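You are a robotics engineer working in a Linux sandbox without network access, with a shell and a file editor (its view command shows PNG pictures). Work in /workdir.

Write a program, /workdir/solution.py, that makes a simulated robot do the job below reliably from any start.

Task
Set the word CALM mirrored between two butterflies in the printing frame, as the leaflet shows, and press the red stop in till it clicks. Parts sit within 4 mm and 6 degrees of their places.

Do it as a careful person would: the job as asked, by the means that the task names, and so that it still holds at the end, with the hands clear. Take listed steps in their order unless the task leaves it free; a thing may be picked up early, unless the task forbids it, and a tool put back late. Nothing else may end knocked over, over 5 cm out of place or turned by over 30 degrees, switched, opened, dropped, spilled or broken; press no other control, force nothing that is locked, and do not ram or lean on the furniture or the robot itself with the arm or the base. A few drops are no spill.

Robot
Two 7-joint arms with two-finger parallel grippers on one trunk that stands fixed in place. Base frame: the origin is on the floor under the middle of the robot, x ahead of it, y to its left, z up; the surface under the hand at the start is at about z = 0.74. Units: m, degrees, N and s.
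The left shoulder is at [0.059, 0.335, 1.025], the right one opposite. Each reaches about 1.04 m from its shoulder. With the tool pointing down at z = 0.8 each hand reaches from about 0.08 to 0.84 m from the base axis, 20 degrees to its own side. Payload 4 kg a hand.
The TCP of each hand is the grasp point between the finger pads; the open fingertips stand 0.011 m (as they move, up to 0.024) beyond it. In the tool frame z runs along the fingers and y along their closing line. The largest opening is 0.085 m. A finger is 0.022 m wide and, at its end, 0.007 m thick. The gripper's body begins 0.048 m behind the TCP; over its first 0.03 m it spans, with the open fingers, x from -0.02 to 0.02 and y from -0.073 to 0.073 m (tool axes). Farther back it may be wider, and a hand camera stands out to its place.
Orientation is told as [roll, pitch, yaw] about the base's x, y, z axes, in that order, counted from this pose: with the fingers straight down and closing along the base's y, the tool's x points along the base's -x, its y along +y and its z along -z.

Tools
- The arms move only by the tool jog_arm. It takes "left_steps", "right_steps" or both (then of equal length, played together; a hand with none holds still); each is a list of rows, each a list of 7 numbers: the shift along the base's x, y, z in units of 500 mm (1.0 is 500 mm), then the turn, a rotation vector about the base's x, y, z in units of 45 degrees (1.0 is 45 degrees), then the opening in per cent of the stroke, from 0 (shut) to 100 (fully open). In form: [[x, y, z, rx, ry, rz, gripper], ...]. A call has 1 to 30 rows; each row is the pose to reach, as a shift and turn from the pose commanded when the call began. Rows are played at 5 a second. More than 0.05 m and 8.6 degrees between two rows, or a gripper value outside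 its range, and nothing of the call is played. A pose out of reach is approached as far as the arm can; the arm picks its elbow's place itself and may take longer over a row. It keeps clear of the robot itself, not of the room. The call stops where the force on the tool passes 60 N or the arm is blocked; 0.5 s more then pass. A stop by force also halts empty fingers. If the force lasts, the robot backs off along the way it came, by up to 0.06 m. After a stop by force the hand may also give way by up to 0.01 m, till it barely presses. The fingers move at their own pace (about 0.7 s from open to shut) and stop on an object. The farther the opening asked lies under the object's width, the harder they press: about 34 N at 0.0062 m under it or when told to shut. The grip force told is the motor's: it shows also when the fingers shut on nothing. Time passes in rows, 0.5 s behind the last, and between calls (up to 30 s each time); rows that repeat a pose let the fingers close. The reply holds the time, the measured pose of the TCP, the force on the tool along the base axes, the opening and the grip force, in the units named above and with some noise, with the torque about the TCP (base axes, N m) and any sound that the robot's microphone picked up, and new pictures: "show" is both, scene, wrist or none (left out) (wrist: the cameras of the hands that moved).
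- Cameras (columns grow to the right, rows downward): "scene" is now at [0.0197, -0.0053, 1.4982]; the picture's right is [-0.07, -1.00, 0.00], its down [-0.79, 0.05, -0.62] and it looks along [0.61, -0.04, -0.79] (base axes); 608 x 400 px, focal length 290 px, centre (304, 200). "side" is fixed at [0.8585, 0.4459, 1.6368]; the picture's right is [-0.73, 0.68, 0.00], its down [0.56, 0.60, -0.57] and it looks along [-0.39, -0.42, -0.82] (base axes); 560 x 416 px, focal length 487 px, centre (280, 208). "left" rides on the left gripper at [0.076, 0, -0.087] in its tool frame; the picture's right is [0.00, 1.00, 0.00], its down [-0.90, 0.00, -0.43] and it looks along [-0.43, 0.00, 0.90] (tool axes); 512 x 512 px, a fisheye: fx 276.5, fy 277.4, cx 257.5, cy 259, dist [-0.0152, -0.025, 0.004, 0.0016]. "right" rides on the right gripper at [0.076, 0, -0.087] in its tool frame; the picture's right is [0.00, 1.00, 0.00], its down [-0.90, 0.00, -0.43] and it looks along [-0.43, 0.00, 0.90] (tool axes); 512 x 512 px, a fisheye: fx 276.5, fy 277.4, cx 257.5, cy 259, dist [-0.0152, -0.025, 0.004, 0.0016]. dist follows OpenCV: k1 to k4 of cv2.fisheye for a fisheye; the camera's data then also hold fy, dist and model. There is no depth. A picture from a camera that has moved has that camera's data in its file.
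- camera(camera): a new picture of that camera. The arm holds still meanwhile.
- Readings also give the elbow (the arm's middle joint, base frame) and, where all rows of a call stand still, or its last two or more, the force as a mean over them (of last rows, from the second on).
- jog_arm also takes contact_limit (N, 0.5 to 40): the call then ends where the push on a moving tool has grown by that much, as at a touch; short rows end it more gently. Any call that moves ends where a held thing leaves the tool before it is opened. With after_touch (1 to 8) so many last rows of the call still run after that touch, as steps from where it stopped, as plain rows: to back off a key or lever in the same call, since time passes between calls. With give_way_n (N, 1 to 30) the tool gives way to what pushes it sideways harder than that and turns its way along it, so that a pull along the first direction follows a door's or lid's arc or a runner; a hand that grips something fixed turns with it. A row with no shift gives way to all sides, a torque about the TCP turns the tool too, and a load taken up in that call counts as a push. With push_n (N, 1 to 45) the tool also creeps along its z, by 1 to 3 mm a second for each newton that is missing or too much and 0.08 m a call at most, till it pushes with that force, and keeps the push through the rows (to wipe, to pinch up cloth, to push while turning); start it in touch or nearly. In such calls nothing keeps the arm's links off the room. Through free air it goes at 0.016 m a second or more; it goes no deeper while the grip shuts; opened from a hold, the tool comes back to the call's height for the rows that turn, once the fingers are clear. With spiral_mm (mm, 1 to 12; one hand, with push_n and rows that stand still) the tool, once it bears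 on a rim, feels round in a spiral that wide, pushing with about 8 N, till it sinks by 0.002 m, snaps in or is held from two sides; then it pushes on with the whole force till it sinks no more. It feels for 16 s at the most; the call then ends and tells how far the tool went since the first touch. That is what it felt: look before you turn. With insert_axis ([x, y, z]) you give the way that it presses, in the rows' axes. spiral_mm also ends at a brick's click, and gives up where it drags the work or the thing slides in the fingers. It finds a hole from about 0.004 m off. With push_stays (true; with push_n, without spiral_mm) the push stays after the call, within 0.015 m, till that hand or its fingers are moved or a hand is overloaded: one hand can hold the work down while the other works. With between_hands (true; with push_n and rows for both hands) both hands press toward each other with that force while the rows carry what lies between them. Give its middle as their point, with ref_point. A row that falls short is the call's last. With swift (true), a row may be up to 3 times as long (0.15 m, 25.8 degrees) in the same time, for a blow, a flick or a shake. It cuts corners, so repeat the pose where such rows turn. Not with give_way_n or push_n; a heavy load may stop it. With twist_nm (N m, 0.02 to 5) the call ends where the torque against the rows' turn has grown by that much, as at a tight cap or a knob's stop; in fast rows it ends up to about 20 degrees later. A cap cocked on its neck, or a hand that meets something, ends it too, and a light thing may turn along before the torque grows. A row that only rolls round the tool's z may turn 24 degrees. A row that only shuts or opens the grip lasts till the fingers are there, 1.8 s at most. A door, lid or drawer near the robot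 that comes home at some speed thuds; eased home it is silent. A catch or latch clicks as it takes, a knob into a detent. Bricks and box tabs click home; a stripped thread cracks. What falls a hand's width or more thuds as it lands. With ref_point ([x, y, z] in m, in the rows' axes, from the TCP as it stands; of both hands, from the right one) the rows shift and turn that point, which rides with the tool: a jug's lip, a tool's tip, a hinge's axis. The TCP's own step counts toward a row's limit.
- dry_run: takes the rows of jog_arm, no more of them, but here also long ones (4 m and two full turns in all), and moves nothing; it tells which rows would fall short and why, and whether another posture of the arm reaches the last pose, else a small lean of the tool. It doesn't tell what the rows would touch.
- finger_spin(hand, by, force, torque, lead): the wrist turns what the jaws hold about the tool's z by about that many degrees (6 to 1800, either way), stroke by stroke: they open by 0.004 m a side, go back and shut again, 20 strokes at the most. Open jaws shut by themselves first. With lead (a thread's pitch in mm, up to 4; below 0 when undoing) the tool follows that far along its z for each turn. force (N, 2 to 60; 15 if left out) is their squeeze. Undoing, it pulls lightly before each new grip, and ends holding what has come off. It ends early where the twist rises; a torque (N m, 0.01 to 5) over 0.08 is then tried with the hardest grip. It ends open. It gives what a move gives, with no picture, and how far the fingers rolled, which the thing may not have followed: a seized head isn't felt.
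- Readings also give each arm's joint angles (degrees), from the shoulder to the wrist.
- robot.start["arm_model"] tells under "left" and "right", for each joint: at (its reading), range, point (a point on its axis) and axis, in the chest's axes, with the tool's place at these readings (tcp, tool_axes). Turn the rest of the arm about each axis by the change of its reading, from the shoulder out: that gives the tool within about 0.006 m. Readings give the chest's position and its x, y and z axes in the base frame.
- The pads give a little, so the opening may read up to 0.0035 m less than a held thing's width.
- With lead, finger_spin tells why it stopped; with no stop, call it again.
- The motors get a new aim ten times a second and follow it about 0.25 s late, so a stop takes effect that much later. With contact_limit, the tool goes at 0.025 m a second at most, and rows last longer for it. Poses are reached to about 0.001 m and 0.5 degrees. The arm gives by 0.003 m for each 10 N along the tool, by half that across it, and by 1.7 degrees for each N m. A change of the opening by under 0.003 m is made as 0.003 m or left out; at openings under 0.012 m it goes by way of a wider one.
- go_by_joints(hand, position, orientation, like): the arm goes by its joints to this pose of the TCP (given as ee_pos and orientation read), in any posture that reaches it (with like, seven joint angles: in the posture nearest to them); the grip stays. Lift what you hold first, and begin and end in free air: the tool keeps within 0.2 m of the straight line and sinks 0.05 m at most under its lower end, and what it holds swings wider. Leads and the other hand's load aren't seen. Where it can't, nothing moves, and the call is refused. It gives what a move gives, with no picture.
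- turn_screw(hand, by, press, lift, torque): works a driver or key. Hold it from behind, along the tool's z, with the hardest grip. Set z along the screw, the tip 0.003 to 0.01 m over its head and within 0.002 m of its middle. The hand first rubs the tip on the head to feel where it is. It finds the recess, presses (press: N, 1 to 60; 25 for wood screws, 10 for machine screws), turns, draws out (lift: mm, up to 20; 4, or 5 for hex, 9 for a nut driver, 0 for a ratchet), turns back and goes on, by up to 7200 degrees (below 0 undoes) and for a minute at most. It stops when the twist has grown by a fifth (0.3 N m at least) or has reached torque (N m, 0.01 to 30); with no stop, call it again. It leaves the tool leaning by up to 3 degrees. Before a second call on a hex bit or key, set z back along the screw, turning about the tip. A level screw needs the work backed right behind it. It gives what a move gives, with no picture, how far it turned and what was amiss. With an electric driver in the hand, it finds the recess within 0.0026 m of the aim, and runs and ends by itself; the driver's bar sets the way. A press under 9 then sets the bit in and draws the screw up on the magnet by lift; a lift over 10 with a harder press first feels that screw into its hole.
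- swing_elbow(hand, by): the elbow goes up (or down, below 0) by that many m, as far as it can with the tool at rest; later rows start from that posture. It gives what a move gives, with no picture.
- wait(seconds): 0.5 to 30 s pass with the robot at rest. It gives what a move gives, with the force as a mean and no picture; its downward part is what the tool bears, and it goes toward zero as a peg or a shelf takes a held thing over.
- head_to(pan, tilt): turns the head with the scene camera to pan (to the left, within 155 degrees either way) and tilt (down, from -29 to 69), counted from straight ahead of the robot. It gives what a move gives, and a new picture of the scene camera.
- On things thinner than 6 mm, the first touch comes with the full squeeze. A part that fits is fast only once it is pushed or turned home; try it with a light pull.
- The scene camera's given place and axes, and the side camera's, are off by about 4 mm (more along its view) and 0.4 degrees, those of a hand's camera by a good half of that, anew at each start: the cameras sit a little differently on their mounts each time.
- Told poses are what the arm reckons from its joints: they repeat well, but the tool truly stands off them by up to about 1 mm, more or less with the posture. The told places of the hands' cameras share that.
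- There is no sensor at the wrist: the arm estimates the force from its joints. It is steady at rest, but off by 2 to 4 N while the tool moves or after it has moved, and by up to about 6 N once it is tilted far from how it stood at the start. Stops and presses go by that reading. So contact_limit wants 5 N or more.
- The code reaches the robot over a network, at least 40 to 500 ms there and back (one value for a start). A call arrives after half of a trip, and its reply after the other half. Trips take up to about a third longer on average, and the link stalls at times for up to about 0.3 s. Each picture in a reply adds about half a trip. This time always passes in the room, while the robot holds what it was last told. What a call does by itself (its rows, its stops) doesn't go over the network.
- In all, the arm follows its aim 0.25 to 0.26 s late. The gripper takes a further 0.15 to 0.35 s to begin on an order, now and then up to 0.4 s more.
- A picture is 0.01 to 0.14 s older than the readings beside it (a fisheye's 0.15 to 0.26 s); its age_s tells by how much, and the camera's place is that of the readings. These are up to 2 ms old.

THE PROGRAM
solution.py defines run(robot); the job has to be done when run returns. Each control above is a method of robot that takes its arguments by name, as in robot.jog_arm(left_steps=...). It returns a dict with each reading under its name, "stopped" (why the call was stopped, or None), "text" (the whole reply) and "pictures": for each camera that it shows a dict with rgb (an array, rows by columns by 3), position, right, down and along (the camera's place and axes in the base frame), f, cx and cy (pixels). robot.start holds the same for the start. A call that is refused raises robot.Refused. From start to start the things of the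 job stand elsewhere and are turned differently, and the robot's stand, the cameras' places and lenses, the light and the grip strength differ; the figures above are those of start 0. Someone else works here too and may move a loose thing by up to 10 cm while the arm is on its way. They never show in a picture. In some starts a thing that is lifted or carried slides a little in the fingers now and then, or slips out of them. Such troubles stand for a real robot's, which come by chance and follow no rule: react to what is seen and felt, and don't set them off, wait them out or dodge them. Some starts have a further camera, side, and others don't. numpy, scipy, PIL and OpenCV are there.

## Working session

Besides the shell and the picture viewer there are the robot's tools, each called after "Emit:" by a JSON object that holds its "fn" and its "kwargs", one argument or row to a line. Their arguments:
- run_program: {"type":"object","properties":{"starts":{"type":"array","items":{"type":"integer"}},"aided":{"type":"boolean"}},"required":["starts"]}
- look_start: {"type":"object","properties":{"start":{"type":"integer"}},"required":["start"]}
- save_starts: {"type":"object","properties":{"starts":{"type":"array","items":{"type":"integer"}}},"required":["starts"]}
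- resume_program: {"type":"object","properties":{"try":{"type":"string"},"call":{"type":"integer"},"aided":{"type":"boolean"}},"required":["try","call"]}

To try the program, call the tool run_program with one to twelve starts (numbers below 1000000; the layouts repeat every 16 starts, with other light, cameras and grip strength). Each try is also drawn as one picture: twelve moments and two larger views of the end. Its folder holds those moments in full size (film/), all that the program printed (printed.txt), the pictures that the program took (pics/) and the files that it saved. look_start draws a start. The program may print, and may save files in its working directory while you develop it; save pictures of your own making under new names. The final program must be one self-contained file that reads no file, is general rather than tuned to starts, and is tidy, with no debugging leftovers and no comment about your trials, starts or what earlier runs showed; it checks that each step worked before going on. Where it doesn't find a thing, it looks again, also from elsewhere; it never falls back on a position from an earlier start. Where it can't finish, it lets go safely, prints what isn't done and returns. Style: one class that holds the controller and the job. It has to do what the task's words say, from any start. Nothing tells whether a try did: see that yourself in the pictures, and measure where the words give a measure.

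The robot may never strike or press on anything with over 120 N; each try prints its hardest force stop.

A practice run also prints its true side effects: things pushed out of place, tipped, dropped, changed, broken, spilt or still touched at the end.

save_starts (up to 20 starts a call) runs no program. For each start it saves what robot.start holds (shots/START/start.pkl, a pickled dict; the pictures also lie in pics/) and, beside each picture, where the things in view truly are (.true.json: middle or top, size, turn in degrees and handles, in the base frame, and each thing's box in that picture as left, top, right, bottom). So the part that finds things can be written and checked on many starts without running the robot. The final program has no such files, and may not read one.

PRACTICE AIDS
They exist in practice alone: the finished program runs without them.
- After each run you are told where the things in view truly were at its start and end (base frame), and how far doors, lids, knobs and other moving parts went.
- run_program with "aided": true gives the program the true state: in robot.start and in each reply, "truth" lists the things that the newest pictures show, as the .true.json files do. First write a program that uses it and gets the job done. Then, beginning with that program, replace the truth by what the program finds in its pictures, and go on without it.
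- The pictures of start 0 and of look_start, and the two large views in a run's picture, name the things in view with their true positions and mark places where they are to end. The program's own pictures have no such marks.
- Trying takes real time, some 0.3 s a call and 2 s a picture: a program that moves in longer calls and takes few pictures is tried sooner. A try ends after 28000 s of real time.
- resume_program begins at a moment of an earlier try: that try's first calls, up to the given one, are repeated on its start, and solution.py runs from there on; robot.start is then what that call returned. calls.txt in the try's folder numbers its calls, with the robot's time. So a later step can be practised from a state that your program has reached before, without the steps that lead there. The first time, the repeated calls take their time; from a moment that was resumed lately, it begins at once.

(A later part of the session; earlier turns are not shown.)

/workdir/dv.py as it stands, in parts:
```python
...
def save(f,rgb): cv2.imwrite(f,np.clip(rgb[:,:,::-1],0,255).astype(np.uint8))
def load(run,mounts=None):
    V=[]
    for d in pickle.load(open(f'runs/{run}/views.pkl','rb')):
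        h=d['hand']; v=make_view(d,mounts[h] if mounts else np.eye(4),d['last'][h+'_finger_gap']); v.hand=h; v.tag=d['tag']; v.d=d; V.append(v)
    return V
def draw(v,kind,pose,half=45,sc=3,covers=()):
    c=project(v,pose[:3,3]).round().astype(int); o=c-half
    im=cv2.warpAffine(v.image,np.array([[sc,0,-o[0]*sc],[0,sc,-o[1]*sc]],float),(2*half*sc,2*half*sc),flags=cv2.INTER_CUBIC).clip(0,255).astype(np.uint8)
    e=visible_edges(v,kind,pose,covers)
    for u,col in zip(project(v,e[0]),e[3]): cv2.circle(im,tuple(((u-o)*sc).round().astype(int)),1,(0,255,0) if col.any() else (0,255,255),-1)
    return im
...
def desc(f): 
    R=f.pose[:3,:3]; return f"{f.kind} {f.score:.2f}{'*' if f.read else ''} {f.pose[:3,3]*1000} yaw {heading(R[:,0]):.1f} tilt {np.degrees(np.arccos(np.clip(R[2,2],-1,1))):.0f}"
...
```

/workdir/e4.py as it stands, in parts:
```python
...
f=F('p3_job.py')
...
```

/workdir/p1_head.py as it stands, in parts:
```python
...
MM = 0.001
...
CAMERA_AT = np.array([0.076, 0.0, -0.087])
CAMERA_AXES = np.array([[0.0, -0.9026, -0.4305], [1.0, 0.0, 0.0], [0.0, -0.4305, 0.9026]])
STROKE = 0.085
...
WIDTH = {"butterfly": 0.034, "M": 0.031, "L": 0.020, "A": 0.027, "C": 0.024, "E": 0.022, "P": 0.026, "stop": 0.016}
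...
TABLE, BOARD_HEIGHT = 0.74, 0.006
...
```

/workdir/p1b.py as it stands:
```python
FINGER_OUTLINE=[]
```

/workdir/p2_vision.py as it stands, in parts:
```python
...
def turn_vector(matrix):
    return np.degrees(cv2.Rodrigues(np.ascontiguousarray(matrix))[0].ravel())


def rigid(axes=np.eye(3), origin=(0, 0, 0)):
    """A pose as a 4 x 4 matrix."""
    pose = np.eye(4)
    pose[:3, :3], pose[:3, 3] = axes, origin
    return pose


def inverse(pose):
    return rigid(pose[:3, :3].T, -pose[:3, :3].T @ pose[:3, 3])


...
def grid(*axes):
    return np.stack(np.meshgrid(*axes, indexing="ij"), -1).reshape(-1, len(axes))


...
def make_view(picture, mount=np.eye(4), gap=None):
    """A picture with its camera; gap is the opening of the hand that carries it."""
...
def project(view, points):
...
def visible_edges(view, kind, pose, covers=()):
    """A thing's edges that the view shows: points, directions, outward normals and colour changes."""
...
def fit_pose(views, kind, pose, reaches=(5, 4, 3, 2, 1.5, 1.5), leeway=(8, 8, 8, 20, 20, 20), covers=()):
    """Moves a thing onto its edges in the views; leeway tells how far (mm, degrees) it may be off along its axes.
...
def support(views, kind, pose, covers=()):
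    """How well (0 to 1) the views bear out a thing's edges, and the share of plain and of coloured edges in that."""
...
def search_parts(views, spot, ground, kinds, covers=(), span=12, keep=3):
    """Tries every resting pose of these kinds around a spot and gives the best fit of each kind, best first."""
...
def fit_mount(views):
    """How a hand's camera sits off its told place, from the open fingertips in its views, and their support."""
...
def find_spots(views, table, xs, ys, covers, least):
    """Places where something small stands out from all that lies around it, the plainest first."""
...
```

View /workdir/runs/039_start272/film.png

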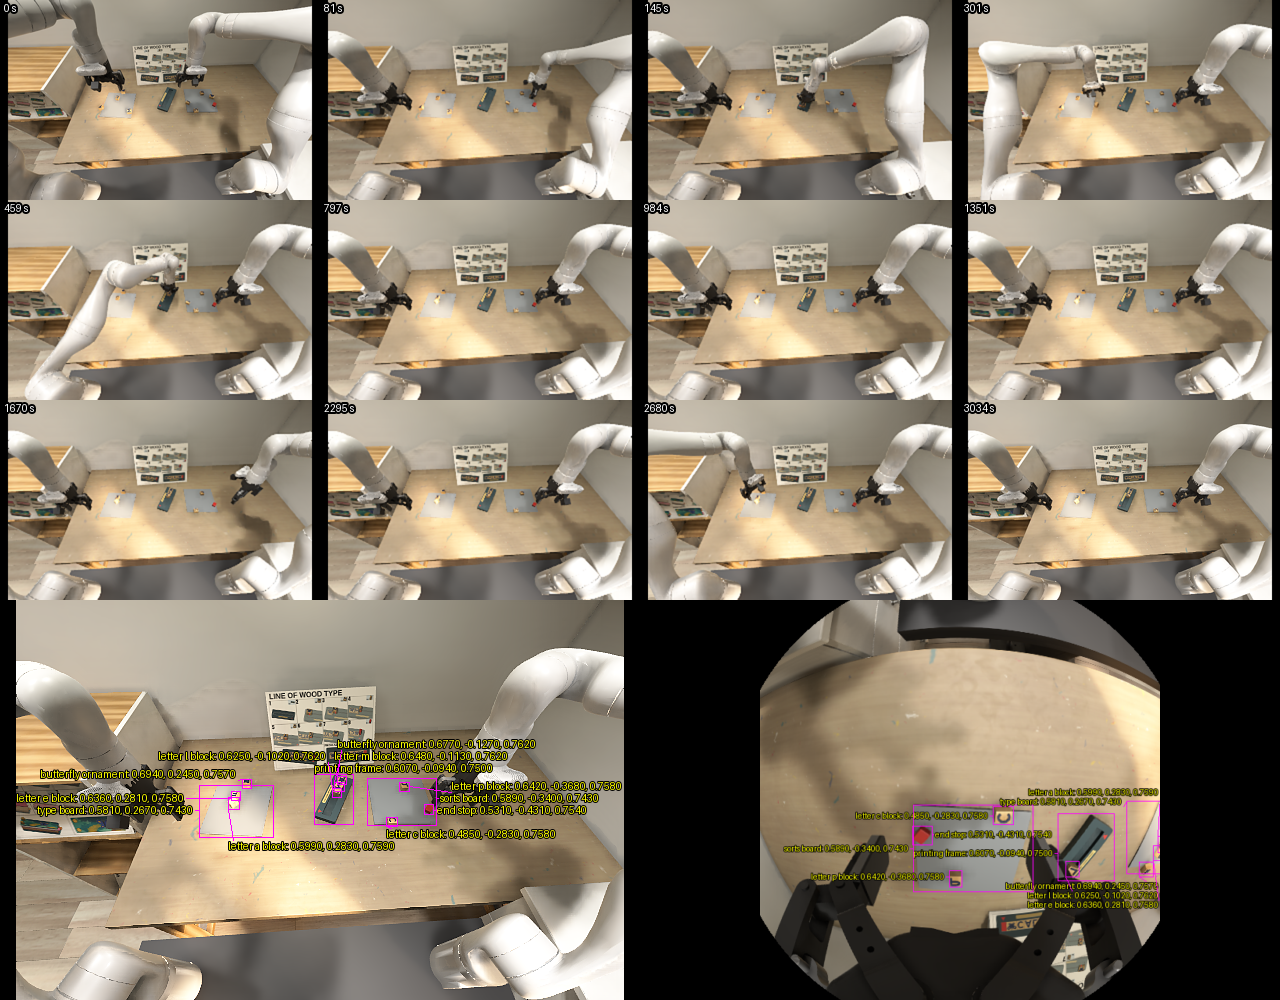

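```bash
cd /workdir && python3 -c "
import cv2,numpy as np,glob
fs=sorted(glob.glob('runs/039_start273/pics/*_right.png'))+['runs/039_start273/pics/000_left.png']
ims=[cv2.imread(f) for f in fs]
cv2.imwrite('v/a.png',np.vstack([np.hstack(ims[:3]),np.hstack(ims[3:6])]))
"; cat runs/039_start273/pics/011_right.json; ls runs/039_start272/pics | grep png | tr '\n' ' ' | cut -c1-6000
```

```text
{"position": [0.4838, -0.1351, 1.016], "right": [-0.0228, 0.9997, 0.0006], "down": [0.9017, 0.0203, 0.4319], "along": [0.4318, 0.0104, -0.902], "f": 276.5, "cx": 257.5, "cy": 259.0, "fy": 277.4, "dist": [-0.0152, -0.025, 0.004, 0.0016], "model": "fisheye", "age_s": 0.208}000_left.png 000_right.png 000_scene.png 000_side.png 009_scene.png 011_right.png 014_right.png 016_right.png 019_right.png 024_left.png 027_left.png 029_left.png 032_left.png 037_right.png 040_right.png 043_right.png 046_right.png 055_right.png 063_right.png 066_right.png 068_right.png 072_right.png 074_right.png 079_right.png 081_right.png 095_right.png 097_right.png 1004_left.png 1006_left.png 1008_left.png 100_right.png 1010_left.png 1015_right.png 1017_right.png 1019_right.png 1021_right.png 1027_left.png 1029_left.png 1031_left.png 1033_left.png 1035_left.png 1039_right.png 1041_right.png 1043_right.png 1045_right.png 1047_right.png 104_right.png 1051_left.png 1053_left.png 1055_left.png 1057_left.png 1061_right.png 1063_right.png 1065_right.png 1067_right.png 106_right.png 1071_right.png 1073_right.png 1075_right.png 1078_right.png 1080_right.png 1082_right.png 1084_right.png 1090_left.png 1092_left.png 1094_left.png 1096_left.png 109_right.png 1100_right.png 1102_right.png 1104_right.png 1106_right.png 1108_right.png 1112_left.png 1114_left.png 1116_left.png 1118_left.png 111_right.png 1120_left.png 1124_right.png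 1126_right.png 1128_right.png 1130_right.png 1135_left.png 1137_left.png 1139_left.png 1141_left.png 1147_right.png 1149_right.png 114_right.png 1151_right.png 1157_left.png 1159_left.png 1161_left.png 1163_left.png 1168_right.png 116_right.png 1170_right.png 1172_right.png 1174_right.png 1179_left.png 1182_left.png 1184_left.png 1186_left.png 1188_left.png 1190_left.png 1192_left.png 1196_right.png 1198_right.png 1200_right.png 1202_right.png 1204_right.png 1208_left.png 1210_left.png 1212_left.png 1214_left.png 1218_right.png 1220_right.png 1222_right.png 1224_right.png 1228_right.png 1230_right.png 1232_right.png 1234_right.png 1236_right.png 1238_right.png 1241_right.png 1247_left.png 1249_left.png 1251_left.png 1253_left.png 1257_right.png 1259_right.png 125_right.png 1261_right.png 1263_right.png 1265_right.png 1269_left.png 1271_left.png 1273_left.png 1275_left.png 1277_left.png 1279_left.png 127_right.png 1281_left.png 1285_right.png 1287_right.png 1289_right.png 1291_right.png 1295_left.png 1297_left.png 1299_left.png 1302_left.png 1308_right.png 1310_right.png 1312_right.png 1318_left.png 1320_left.png 1322_left.png 1324_left.png 1329_right.png 1331_right.png 1333_right.png 1335_right.png 1340_left.png 1342_left.png 1344_left.png 1346_left.png 1348_left.png 1352_right.png 1354_right.png 1356_right.png 1358_right.png 1360_right.png 1365_left.png 1367_left.png 1369_left.png 1371_left.png 1375_right.png 1377_right.png 1379_right.png 1381_right.png 1385_right.png 1387_right.png 1389_right.png 1391_right.png 1393_right.png 1395_right.png 1397_right.png 139_right.png 1403_left.png 1405_left.png 1407_left.png 1409_left.png 1413_right.png 1415_right.png 1417_right.png 1419_right.png 141_right.png 1421_right.png 1425_left.png 1427_left.png 1430_left.png 1432_left.png 1434_left.png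 1438_right.png 1440_right.png 1442_right.png 1444_right.png 1448_left.png 144_right.png 1450_left.png 1452_left.png 1454_left.png 148_left.png 150_left.png 154_left.png 156_left.png 160_left.png 163_left.png 165_left.png 167_left.png 171_left.png 173_left.png 185_left.png 187_left.png 189_left.png 192_left.png 194_left.png 201_left.png 203_left.png 211_left.png 220_left.png 222_left.png 224_left.png 226_left.png 231_left.png 234_left.png 247_left.png 249_left.png 251_left.png 254_left.png 265_left.png 267_left.png 276_left.png 278_left.png 290_left.png 295_right.png 297_right.png 301_right.png 303_right.png 311_right.png 313_right.png 325_right.png 330_left.png 332_left.png 336_left.png 338_left.png 350_left.png 352_left.png 357_right.png 359_right.png 361_right.png 368_left.png 370_left.png 372_left.png 374_left.png 379_right.png 382_right.png 384_right.png 386_right.png 391_left.png 393_left.png 395_left.png 398_left.png 400_left.png 404_right.png 406_right.png 408_right.png 410_right.png 412_right.png 417_left.png 419_left.png 421_left.png 423_left.png 427_right.png 429_right.png 431_right.png 433_right.png 438_right.png 440_right.png 442_right.png 444_right.png 446_right.png 448_right.png 450_right.png 457_left.png 459_left.png 461_left.png 463_left.png 467_right.png 469_right.png 471_right.png 473_right.png 476_right.png 480_left.png 482_left.png 484_left.png 486_left.png 488_left.png 490_left.png 492_left.png 497_right.png 499_right.png 501_right.png 503_right.png 507_left.png 509_left.png 511_left.png 513_left.png 519_right.png 522_right.png 524_right.png 530_left.png 532_left.png 534_left.png 536_left.png 542_right.png 544_right.png 546_right.png 548_right.png 553_left.png 555_left.png 557_left.png 559_left.png 561_left.png 566_right.png 568_right.png 570_right.png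 572_right.png 574_right.png 578_left.png 580_left.png 582_left.png 584_left.png 588_right.png 590_right.png 593_right.png 595_right.png 599_right.png 601_right.png 603_right.png 605_right.png 607_right.png 609_right.png 611_right.png 618_left.png 620_left.png 622_left.png 624_left.png 628_right.png 630_right.png 632_right.png 634_right.png 636_right.png 640_left.png 642_left.png 644_left.png 647_left.png 649_left.png 653_right.png 655_right.png 657_right.png 659_right.png 663_left.png 665_left.png 667_left.png 669_left.png 675_right.png 677_right.png 680_right.png 686_left.png 688_left.png 690_left.png 692_left.png 697_right.png 699_right.png 701_right.png 703_right.png 709_left.png 711_left.png 713_left.png 715_left.png 717_left.png 721_right.png 723_right.png 725_right.png 727_right.png 729_right.png 733_left.png 735_left.png 737_left.png 739_left.png 744_right.png 746_right.png 748_right.png 750_right.png 754_right.png 756_right.png 758_right.png 760_right.png 762_right.png 764_right.png 766_right.png 772_left.png 774_left.png 777_left.png 779_left.png 783_right.png 785_right.png 787_right.png 789_right.png 791_right.png 795_left.png 797_left.png 799_left.png 801_left.png 803_left.png 807_right.png 809_right.png 811_righ
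```

View /workdir/v/a.png

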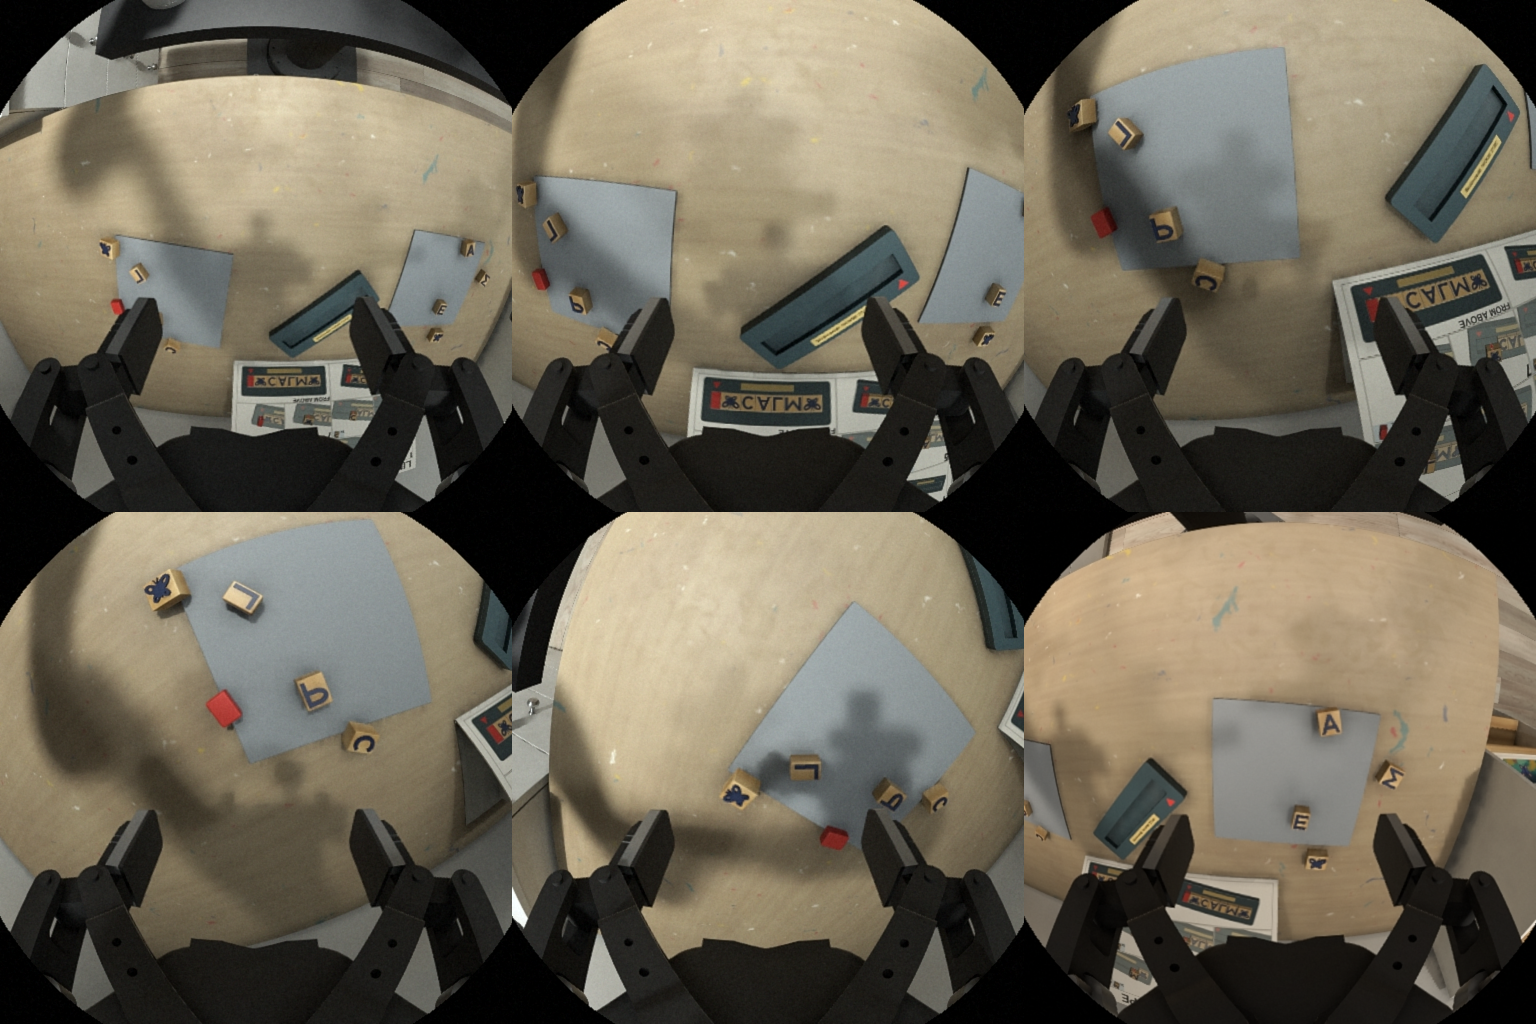

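```bash
cd /workdir && cat > t40.py <<'E'
from dv import *
import sys,os
def pic(f):
    d=json.load(open(f[:-4]+'.json')); d['rgb']=cv2.imread(f)[:,:,::-1]; return d
def survey_views(run,hand,n=4):
    fs=sorted(glob.glob(f'runs/{run}/pics/*_{hand}.png'),key=lambda f:int(os.path.basename(f).split('_')[0]))[1:n+1]
    return [make_view(pic(f),np.eye(4),STROKE) for f in fs]
if __name__=='__main__':
    runs=[os.path.basename(r) for p in sys.argv[1:] for r in sorted(glob.glob(f'runs/{p}*'))]
    for r in runs:
        out=r
        for h in ('right','left'):
            V=survey_views(r,h)
            if V:
                m,s=fit_mount(V); out+=f'  {h} {s:.2f} {m[:3,3]*1000} {turn_vector(m[:3,:3])}'
        print(out)
E
python3 t40.py 039 038 036
```

```text
039_start262  right 0.78 [ 1.23  1.21 -1.35] [-0.    0.01 -0.04]  left 0.94 [1.05 1.17 1.38] [-0.    0.03 -0.07]
039_start263  right 0.79 [ 0.46  2.18 -4.11] [ 0.   -0.01  0.01]  left 0.88 [-0.56  0.44 -2.32] [ 0.    0.06 -0.13]
039_start264  right 0.81 [-2.02 -2.18  0.59] [ 0.    0.01 -0.03]  left 0.82 [-1.02 -1.38  3.91] [-0.    0.03 -0.07]
039_start265  right 0.76 [-0.26 -3.26  0.54] [ 0.    0.01 -0.03]  left 0.77 [ 1.33  0.66 -4.3 ] [-0.   -0.    0.01]
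039_start266  right 0.77 [1.08 1.05 0.6 ] [ 0.    0.05 -0.12]  left 0.92 [ 2.64 -0.54  0.32] [-0.    0.04 -0.09]
039_start267  right 0.71 [ 1.43  1.83 -2.6 ] [-0.   -0.02  0.07]  left 0.67 [-1.59 -1.57  0.43] [ 0.    0.01 -0.01]
039_start268  right 0.74 [ 1.48  0.52 -0.42] [ 0.   -0.08  0.19]  left 0.93 [ 1.33  1.04 -0.29] [-0.    0.03 -0.08]
039_start269  right 0.71 [ 1.33 -1.98  1.37] [ 0.   -0.08  0.21]  left 0.93 [-1.92 -0.81  2.46] [ 0.   -0.    0.01]
039_start270  right 0.84 [ 4.45 -0.11 -5.21] [-0.   -0.1   0.25]  left 0.85 [ 1.93 -1.66 -2.26] [-0.   -0.01  0.05]
039_start271  right 0.88 [ 2.23 -0.58  0.19] [ 0.   -0.04  0.11]  left 0.92 [-0.04  2.49 -0.75] [-0.    0.08 -0.17]
039_start272  right 0.84 [ 2.5  -1.08 -3.19] [-0.    0.05 -0.13]  left 0.84 [-0.86  0.69 -0.72] [ 0.   -0.11  0.27]
039_start273  right 0.24 [ 0.9   4.06 -0.06] [ 0.    0.01 -0.02]
038_start235  right 0.76 [-2.48 -1.61 -2.51] [ 0.   -0.03  0.09]  left 0.84 [-0.67 -1.53 -1.88] [-0.   -0.    0.01]
038_start236  right 0.83 [ 1.29  2.14 -0.68] [ 0.   -0.05  0.15]  left 0.94 [0.   0.82 0.1 ] [-0.    0.01 -0.01]
038_start237  right 0.78 [-0.06  1.85 -1.36] [-0.    0.03 -0.08]  left 0.92 [ 1.8  -0.68  2.79] [ 0.    0.02 -0.06]
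038_start238  right 0.83 [-0.64  1.04  5.68] [ 0.    0.01 -0.02]  left 0.88 [-0.19 -1.05  0.44] [-0.    0.04 -0.1 ]
038_start241  right 0.79 [ 0.27  0.37 -1.22] [0.   0.   0.01]  left 0.88 [0.66 2.47 1.38] [ 0.    0.02 -0.05]
038_start244  right 0.88 [-0.93 -0.8  -2.87] [-0.    0.04 -0.09]  left 0.89 [-2.37  1.33  1.88] [-0.    0.01 -0.01]
038_start245  right 0.89 [-4.18  2.62 -0.98] [ 0.   -0.04  0.12]  left 0.95 [ 0.36 -1.74  1.97] [ 0.   -0.04  0.1 ]
038_start246  right 0.88 [-1.03  0.01 -2.81] [-0.   -0.02  0.04]  left 0.93 [-0.2   2.46 -3.36] [-0.   -0.01  0.03]
038_start247  right 0.79 [ 1.22  1.59 -0.02] [ 0.   -0.    0.01]  left 0.87 [-0.67 -1.17 -2.65] [-0.    0.03 -0.08]
038_start248  right 0.80 [2.43 2.82 0.62] [-0.   -0.04  0.1 ]  left 0.84 [ 1.62  1.57 -4.82] [ 0.    0.02 -0.06]
038_start255  right 0.89 [-1.26 -0.8  -1.17] [ 0.    0.02 -0.05]  left 0.91 [-2.26 -2.51 -0.96] [-0.   -0.02  0.05]
038_start261  right 0.86 [ 2.84 -0.84 -5.01] [ 0.    0.02 -0.05]  left 0.96 [-0.41  2.58 -2.66] [-0.    0.09 -0.21]
036_start224  right 0.77 [2.84 0.65 3.96] [-0.    0.07 -0.16]  left 0.92 [-3.5   0.88  2.5 ] [ 0.   -0.01  0.02]
036_start225  right 0.74 [-0.16 -0.28 -6.45] [-0.    0.08 -0.18]  left 0.88 [ 0.94 -0.03  3.57] [ 0.   -0.    0.02]
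036_start226  right 0.79 [-0.07 -0.18  0.27] [ 0.    0.02 -0.03]  left 0.89 [1.19 1.39 3.78] [-0.    0.04 -0.1 ]
036_start227  right 0.84 [-1.17 -1.69 -2.4 ] [-0.    0.02 -0.05]  left 0.86 [-1.41 -0.39  1.33] [-0.    0.12 -0.29]
036_start228  right 0.84 [ 2.3   0.36 -4.55] [-0.   -0.02  0.05]  left 0.71 [ 1.28  1.83 -2.41] [-0.  0. -0.]
036_start229  right 0.80 [ 0.54  0.02 -3.07] [ 0.    0.02 -0.05]  left 0.96 [-0.57  0.2   1.66] [-0.   -0.07  0.18]
036_start230  right 0.89 [-1.65 -0.94 -1.9 ] [-0.    0.01 -0.03]  left 0.91 [ 0.46  0.6  -1.66] [-0.    0.05 -0.12]
036_start231  right 0.77 [0.16 0.03 0.96] [-0.    0.    0.01]  left 0.86 [ 0.35  1.45 -0.93] [ 0.   -0.    0.01]
036_start232  right 0.80 [ 1.09 -2.29  0.38] [ 0.   -0.03  0.08]  left 0.91 [-0.05  1.61  1.44] [-0.   -0.07  0.18]
036_start233  right 0.83 [ 2.3  -1.38  0.65] [ 0.    0.02 -0.05]  left 0.80 [-3.02 -1.55 -0.82] [-0.    0.03 -0.06]
036_start234  right 0.76 [-0.   -0.64  0.95] [ 0.   -0.03  0.06]  left 0.93 [-1.94  1.06  0.46] [-0.   -0.01  0.02]
036_start239  right 0.80 [0.75 2.43 1.15] [ 0.   -0.01  0.03]  left 0.91 [-1.83  0.77 -0.95] [-0.    0.07 -0.16]
```

```bash
cd /workdir && python3 -c "
import cv2,numpy as np,glob
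fs=[f'runs/039_start272/pics/{n}_left.png' for n in (330,336,338,350,352,368,370,372,374,391,393,395)]
ims=[cv2.imread(f) for f in fs]
for im,f in zip(ims,fs): cv2.putText(im,f[-12:-9],(10,30),0,1,(255,255,255),2)
cv2.imwrite('v/b.png',np.vstack([np.hstack(ims[i:i+4]) for i in (0,4,8)]))
"; sed -n 290,345p runs/039_start272/calls.txt | tr '\n' ';'
```

```text
290 536.6 s jog_arm;291 536.8 s camera;292 537.2 s dry_run;293 541.6 s jog_arm;294 541.8 s camera;295 543.7 s jog_arm;296 543.9 s camera;297 544.1 s dry_run;298 546.2 s jog_arm;299 547.9 s jog_arm;300 550.0 s jog_arm;301 551.9 s jog_arm;302 552.8 s jog_arm;303 554.2 s jog_arm;304 555.7 s jog_arm;305 557.3 s jog_arm;306 562.8 s jog_arm;307 564.2 s jog_arm;308 564.4 s camera;309 568.3 s jog_arm;310 568.5 s camera;311 574.1 s jog_arm;312 575.0 s go_by_joints;313 578.4 s jog_arm;314 578.6 s camera;315 582.5 s jog_arm;316 582.7 s camera;317 586.6 s jog_arm;318 586.8 s camera;319 599.1 s jog_arm;320 601.1 s jog_arm;321 602.0 s go_by_joints;322 606.7 s jog_arm;323 609.1 s jog_arm;324 609.3 s camera;325 612.0 s jog_arm;326 612.2 s camera;327 615.7 s jog_arm;328 615.9 s camera;329 618.6 s jog_arm;330 618.8 s camera;331 628.2 s jog_arm;332 629.6 s go_by_joints;333 634.2 s jog_arm;334 637.5 s jog_arm;335 637.6 s camera;336 640.4 s jog_arm;337 640.5 s camera;338 644.1 s jog_arm;339 644.2 s camera;340 647.0 s jog_arm;341 647.1 s camera;342 659.3 s jog_arm;343 660.4 s jog_arm;344 661.7 s go_by_joints;345 665.3 s jog_arm;
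```

View /workdir/v/b.png

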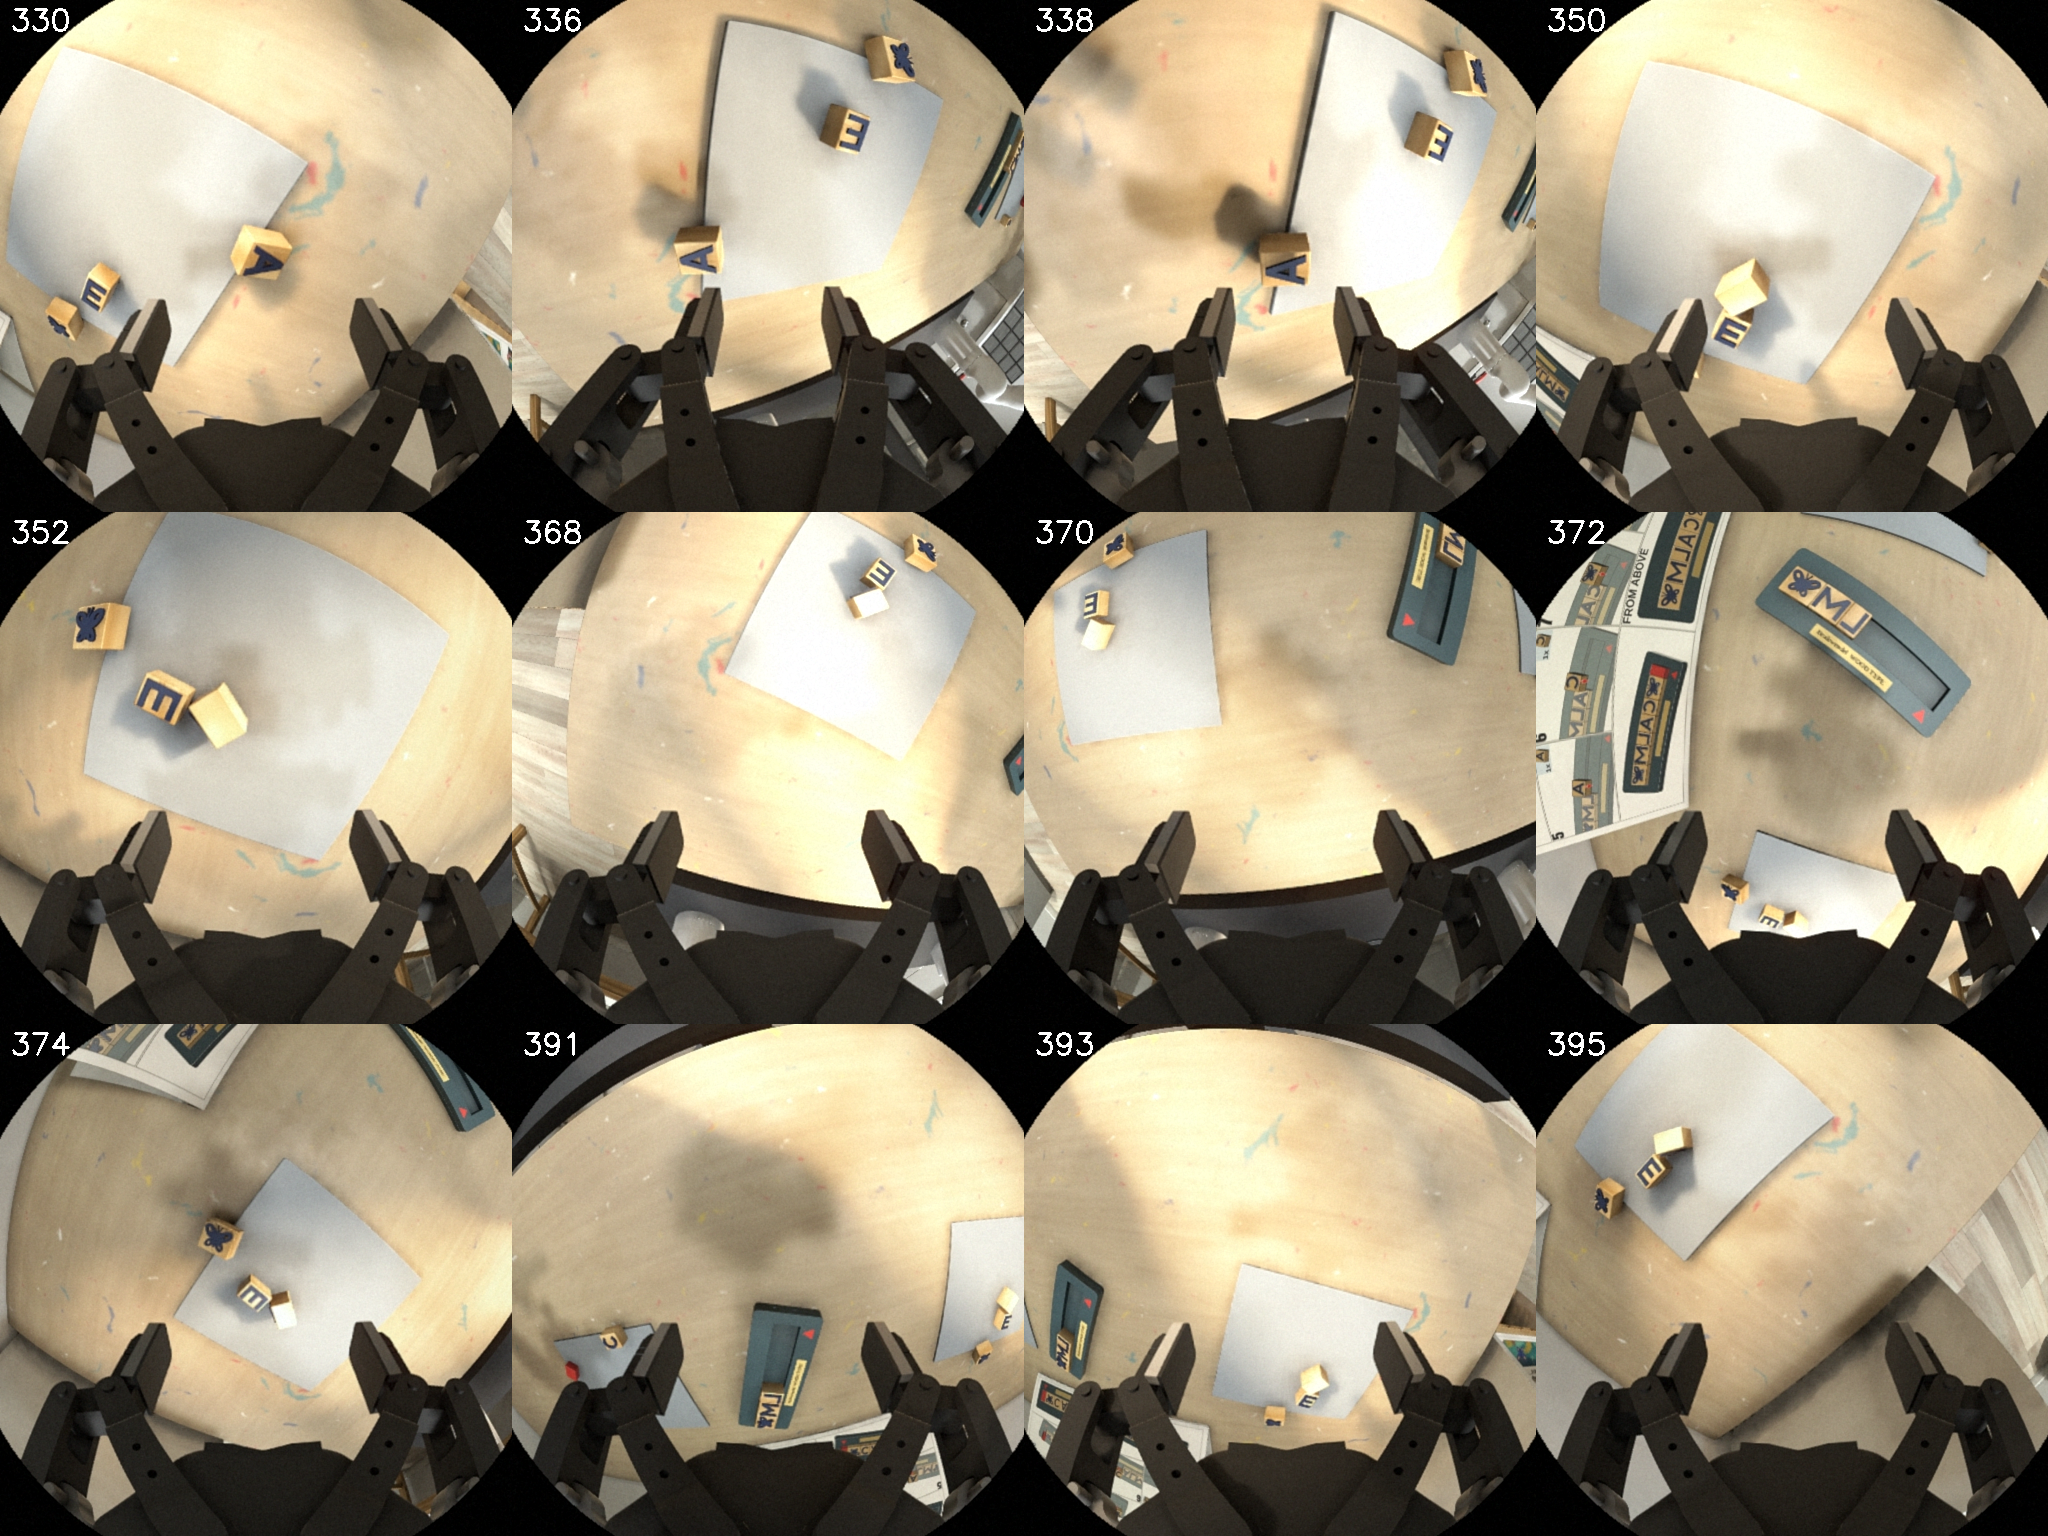

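```bash
cd /workdir && cat > t41.py <<'E'
from t40 import *
rows=[]
for r,h in (('039_start273','right'),('039_start267','right')):
    V=survey_views(r,h); m,s=fit_mount(V); print(s,m[:3,3]*1000)
    told=rigid(CAMERA_AXES,CAMERA_AT)
    for k in (0,2):
        v=Record(**{**vars(V[k]),'pose':told@m})
        e=visible_edges(v,'fingers',np.eye(4)); px=project(v,e[0])
        row=[]
        for o in ((105,280),(335,280)):
            o=np.array(o); sc=6
            im=cv2.warpAffine(v.image,np.array([[sc,0,-o[0]*sc],[0,sc,-o[1]*sc]],float),(80*sc,90*sc),flags=cv2.INTER_CUBIC)
            im=(255*(im.clip(0,255)/255)**0.6).astype(np.uint8)
            for u in px: cv2.circle(im,tuple(((u-o)*sc).round().astype(int)),2,(0,255,0),-1)
            row.append(im)
        rows.append(np.hstack(row))
save('v/a.png',np.vstack([np.hstack(rows[:2]),np.hstack(rows[2:])]))
E
python3 t41.py
```

```text
0.242786014775206 [ 0.9   4.06 -0.06]
0.7075631477940967 [ 1.43  1.83 -2.6 ]
```

View /workdir/v/a.png

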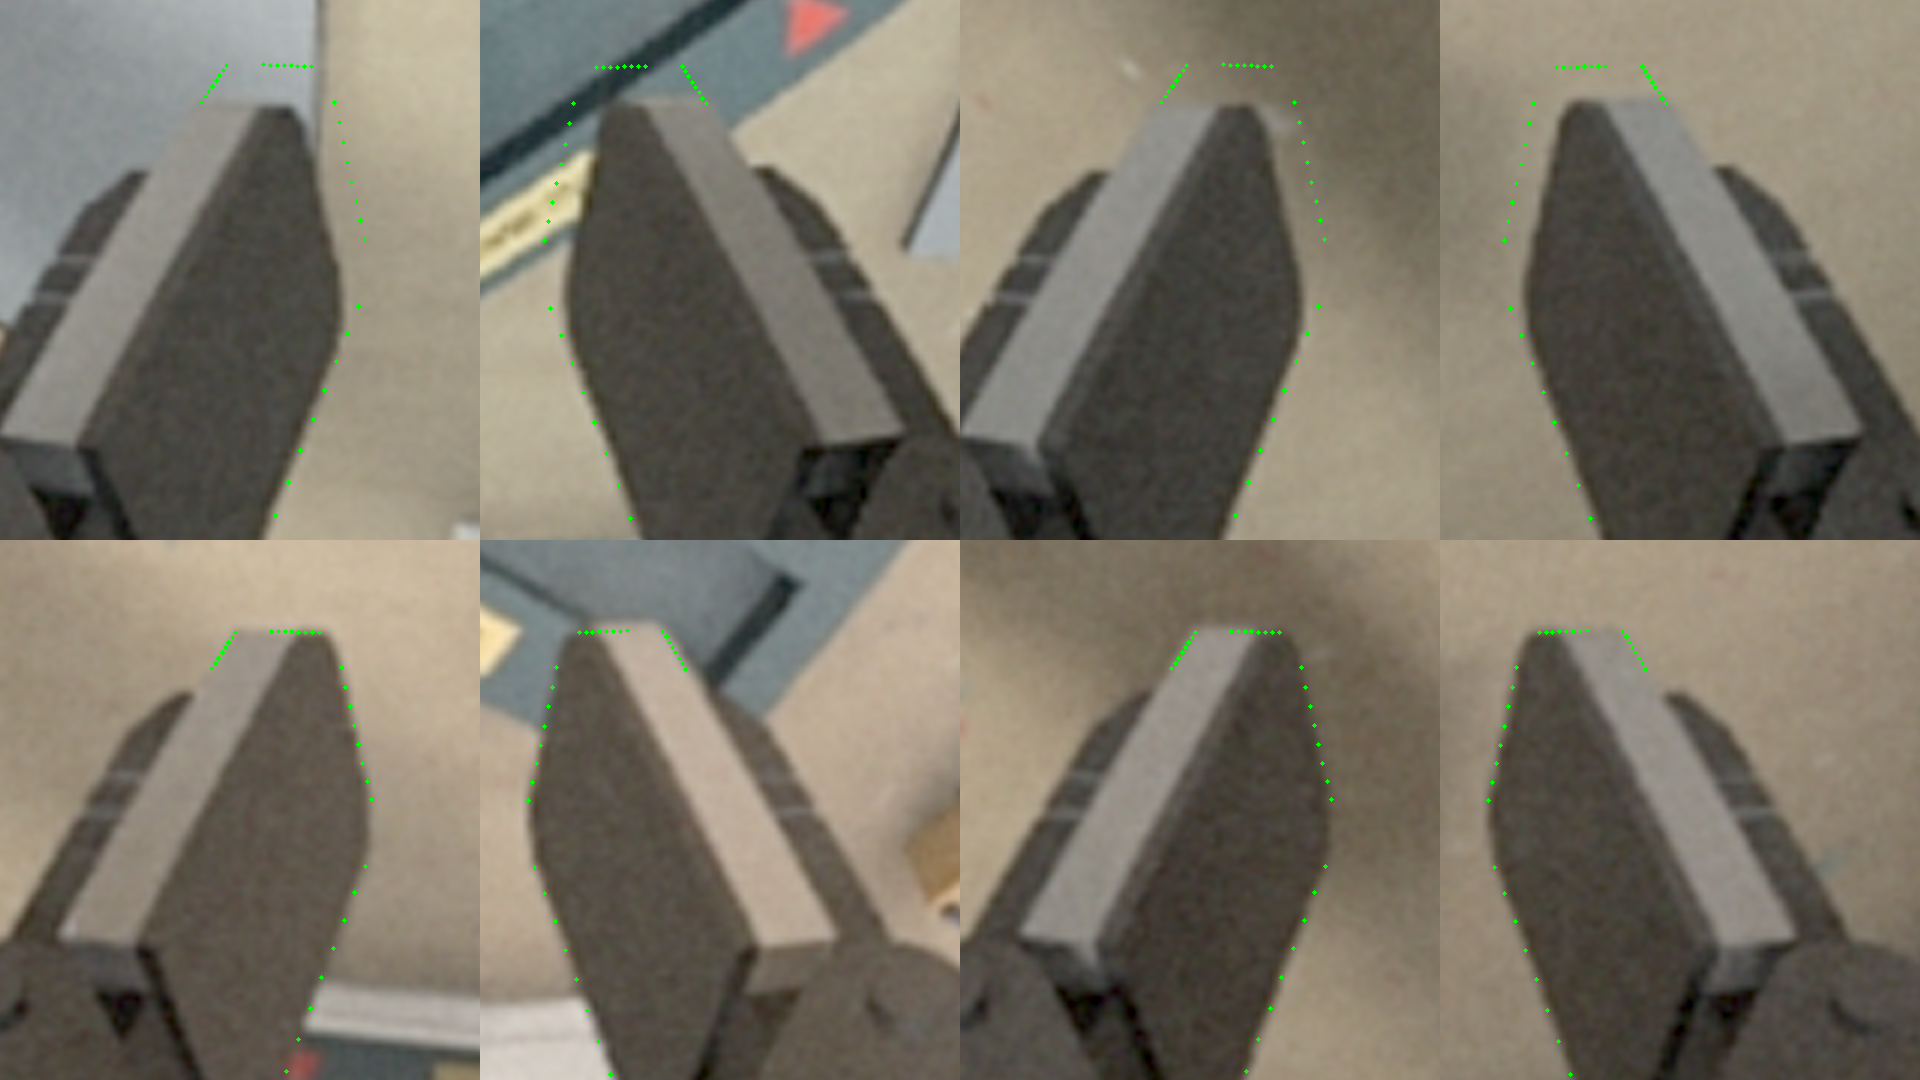

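```bash
cd /workdir && cat > t42.py <<'E'
from t40 import *
def fit_mount2(views, off=np.zeros(3), G=None):
    told = rigid(CAMERA_AXES, CAMERA_AT)@rigid(origin=off*MM)
    views = [Record(**{**vars(view), "pose": told}) for view in views]
    starts = [rigid(origin=CAMERA_AXES @ shift * MM) for shift in G]
    fits = [fit_pose(views, "fingers", start, (8, 5, 3, 2, 1.5), (6, 6, 6, 0.05, 0.05, 0.2)) for start in starts]
    scores = [support(views, "fingers", fit).all for fit in fits]
    return inverse(fits[np.argmax(scores)] @ told) @ told, max(scores), np.array(scores)
G=grid((-4,0,4),(-4,0,4),(-6,0,6))
for r,h in (('039_start273','right'),('039_start267','right'),('039_start267','left'),('036_start228','left')):
    V=survey_views(r,h); t=time.process_time(); m,s,S=fit_mount2(V,G=G); print(r,round(s,2),m[:3,3]*1000,turn_vector(m[:3,:3]),(S>s-0.05).sum(),time.process_time()-t)
    rng=np.random.default_rng(0); out=[]
    for k in range(12):
        true=rng.normal(size=3)*(3.5,3.5,6)
        off=m[:3,3]/MM-true
        m2,s2,S=fit_mount2(V,off,G); out.append((np.linalg.norm(m2[:3,3]/MM-true).round(1),int((S>s-0.05).sum())))
    print(out)
E
python3 t42.py
```

```text
039_start273 0.77 [1.24 1.99 5.55] [-0.   -0.06  0.16] 6 0.6065060099999999
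[(np.float64(0.1), 8), (np.float64(0.0), 7), (np.float64(0.0), 4), (np.float64(0.0), 7), (np.float64(8.8), 0), (np.float64(0.0), 8), (np.float64(0.0), 7), (np.float64(0.0), 6), (np.float64(0.0), 9), (np.float64(0.0), 10), (np.float64(0.0), 8), (np.float64(0.0), 13)]
039_start267 0.71 [ 1.44  1.82 -2.58] [-0.   -0.02  0.07] 10 0.614584399
[(np.float64(0.0), 9), (np.float64(0.0), 11), (np.float64(0.0), 6), (np.float64(0.0), 7), (np.float64(0.0), 1), (np.float64(0.0), 10), (np.float64(0.0), 8), (np.float64(0.0), 8), (np.float64(0.0), 9), (np.float64(0.0), 10), (np.float64(0.0), 9), (np.float64(0.0), 15)]
039_start267 0.67 [-1.59 -1.57  0.43] [ 0.    0.01 -0.01] 13 0.6036220470000018
[(np.float64(0.0), 10), (np.float64(0.0), 7), (np.float64(0.0), 5), (np.float64(0.0), 8), (np.float64(7.5), 0), (np.float64(0.0), 10), (np.float64(0.0), 5), (np.float64(0.0), 8), (np.float64(0.0), 10), (np.float64(0.0), 9), (np.float64(0.0), 9), (np.float64(0.0), 10)]
036_start228 0.71 [ 1.29  1.83 -2.41] [-0.  0. -0.] 11 0.5732277410000002
[(np.float64(0.0), 13), (np.float64(0.0), 14), (np.float64(0.0), 6), (np.float64(0.0), 10), (np.float64(0.0), 1), (np.float64(0.0), 16), (np.float64(0.0), 9), (np.float64(0.0), 8), (np.float64(0.0), 13), (np.float64(0.0), 14), (np.float64(0.0), 12), (np.float64(0.0), 11)]
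```

```bash
cd /workdir && cat > t43.py <<'E'
from t40 import *
r='039_start272'
m,s=fit_mount(survey_views(r,'left'))
def vw(n): return make_view(pic(f'runs/{r}/pics/{n}_left.png'),m,STROKE)
V=[vw(350),vw(352)]
c=np.array([0.61,0.28,0]); steps=np.arange(-0.14,0.14,0.002)
for least in (0.2,0.1):
    print(least,np.array(find_spots(V,TABLE,c[0]+steps,c[1]+steps,[],least))*1000)
for spot in ([0.599,0.283,0.754],[0.636,0.281,0.754],[0.617,0.282,0.754]):
    print(spot)
    for f in search_parts(V,np.array(spot),TABLE+0.003,WIDTH): print('  ',desc(f))
fits=search_parts(V,np.array([0.599,0.283,0.754]),TABLE+0.003,['A'])
save('v/a.png',np.hstack([draw(v,'A',fits[0].pose,70,5) for v in V]))
E
python3 t43.py
```

```text
0.2 [[690. 244. 754.]
 [630. 288. 754.]]
0.1 [[690. 244. 754.]
 [630. 288. 754.]
 [488. 398. 754.]
 [596. 154. 754.]
 [482. 158. 754.]
 [632. 150. 754.]
 [478. 350. 754.]]
[0.599, 0.283, 0.754]
   P 0.65 [598.76 281.57 759.52] yaw 49.4 tilt 88
   A 0.61 [598.88 281.52 759.03] yaw -113.4 tilt 92
   C 0.58 [598.58 281.64 760.34] yaw 23.7 tilt 87
   M 0.56 [599.04 281.73 757.35] yaw 170.9 tilt 90
   butterfly 0.53 [600.66 280.18 757.93] yaw 137.6 tilt 90
   E 0.52 [598.35 281.56 761.35] yaw -161.7 tilt 94
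   L 0.51 [598.28 281.47 762.52] yaw -132.6 tilt 175
   stop 0.00 [612.34 292.42 757.94] yaw 41.1 tilt 16
[0.636, 0.281, 0.754]
   E 0.76* [636.39 280.07 756.42] yaw -103.2 tilt 1
   L 0.56 [636.03 279.3  756.34] yaw -103.5 tilt 0
   P 0.50 [636.75 282.09 756.75] yaw -103.5 tilt 0
   C 0.47 [637.69 280.3  756.32] yaw -102.5 tilt 8
   A 0.44 [638.51 281.21 750.98] yaw -176.5 tilt 92
   M 0.42 [638.55 281.49 748.97] yaw -11.7 tilt 91
   butterfly 0.39 [636.15 280.01 755.08] yaw -160.3 tilt 87
   stop 0.00 [642.22 279.12 754.22] yaw -89.1 tilt 99
[0.617, 0.282, 0.754]
   E 0.76* [636.39 280.08 756.41] yaw -103.2 tilt 1
   P 0.66 [598.76 281.57 759.52] yaw 49.4 tilt 88
   A 0.61 [598.88 281.52 759.03] yaw -113.4 tilt 92
   C 0.58 [598.57 281.64 760.34] yaw 23.6 tilt 87
   M 0.53 [599.39 281.39 757.63] yaw -42.2 tilt 90
   L 0.53 [634.8  283.21 754.62] yaw -100.9 tilt 16
   butterfly 0.52 [600.56 280.46 757.49] yaw -41.9 tilt 90
   stop 0.00 [630.63 285.75 757.67] yaw 84.1 tilt 106
```

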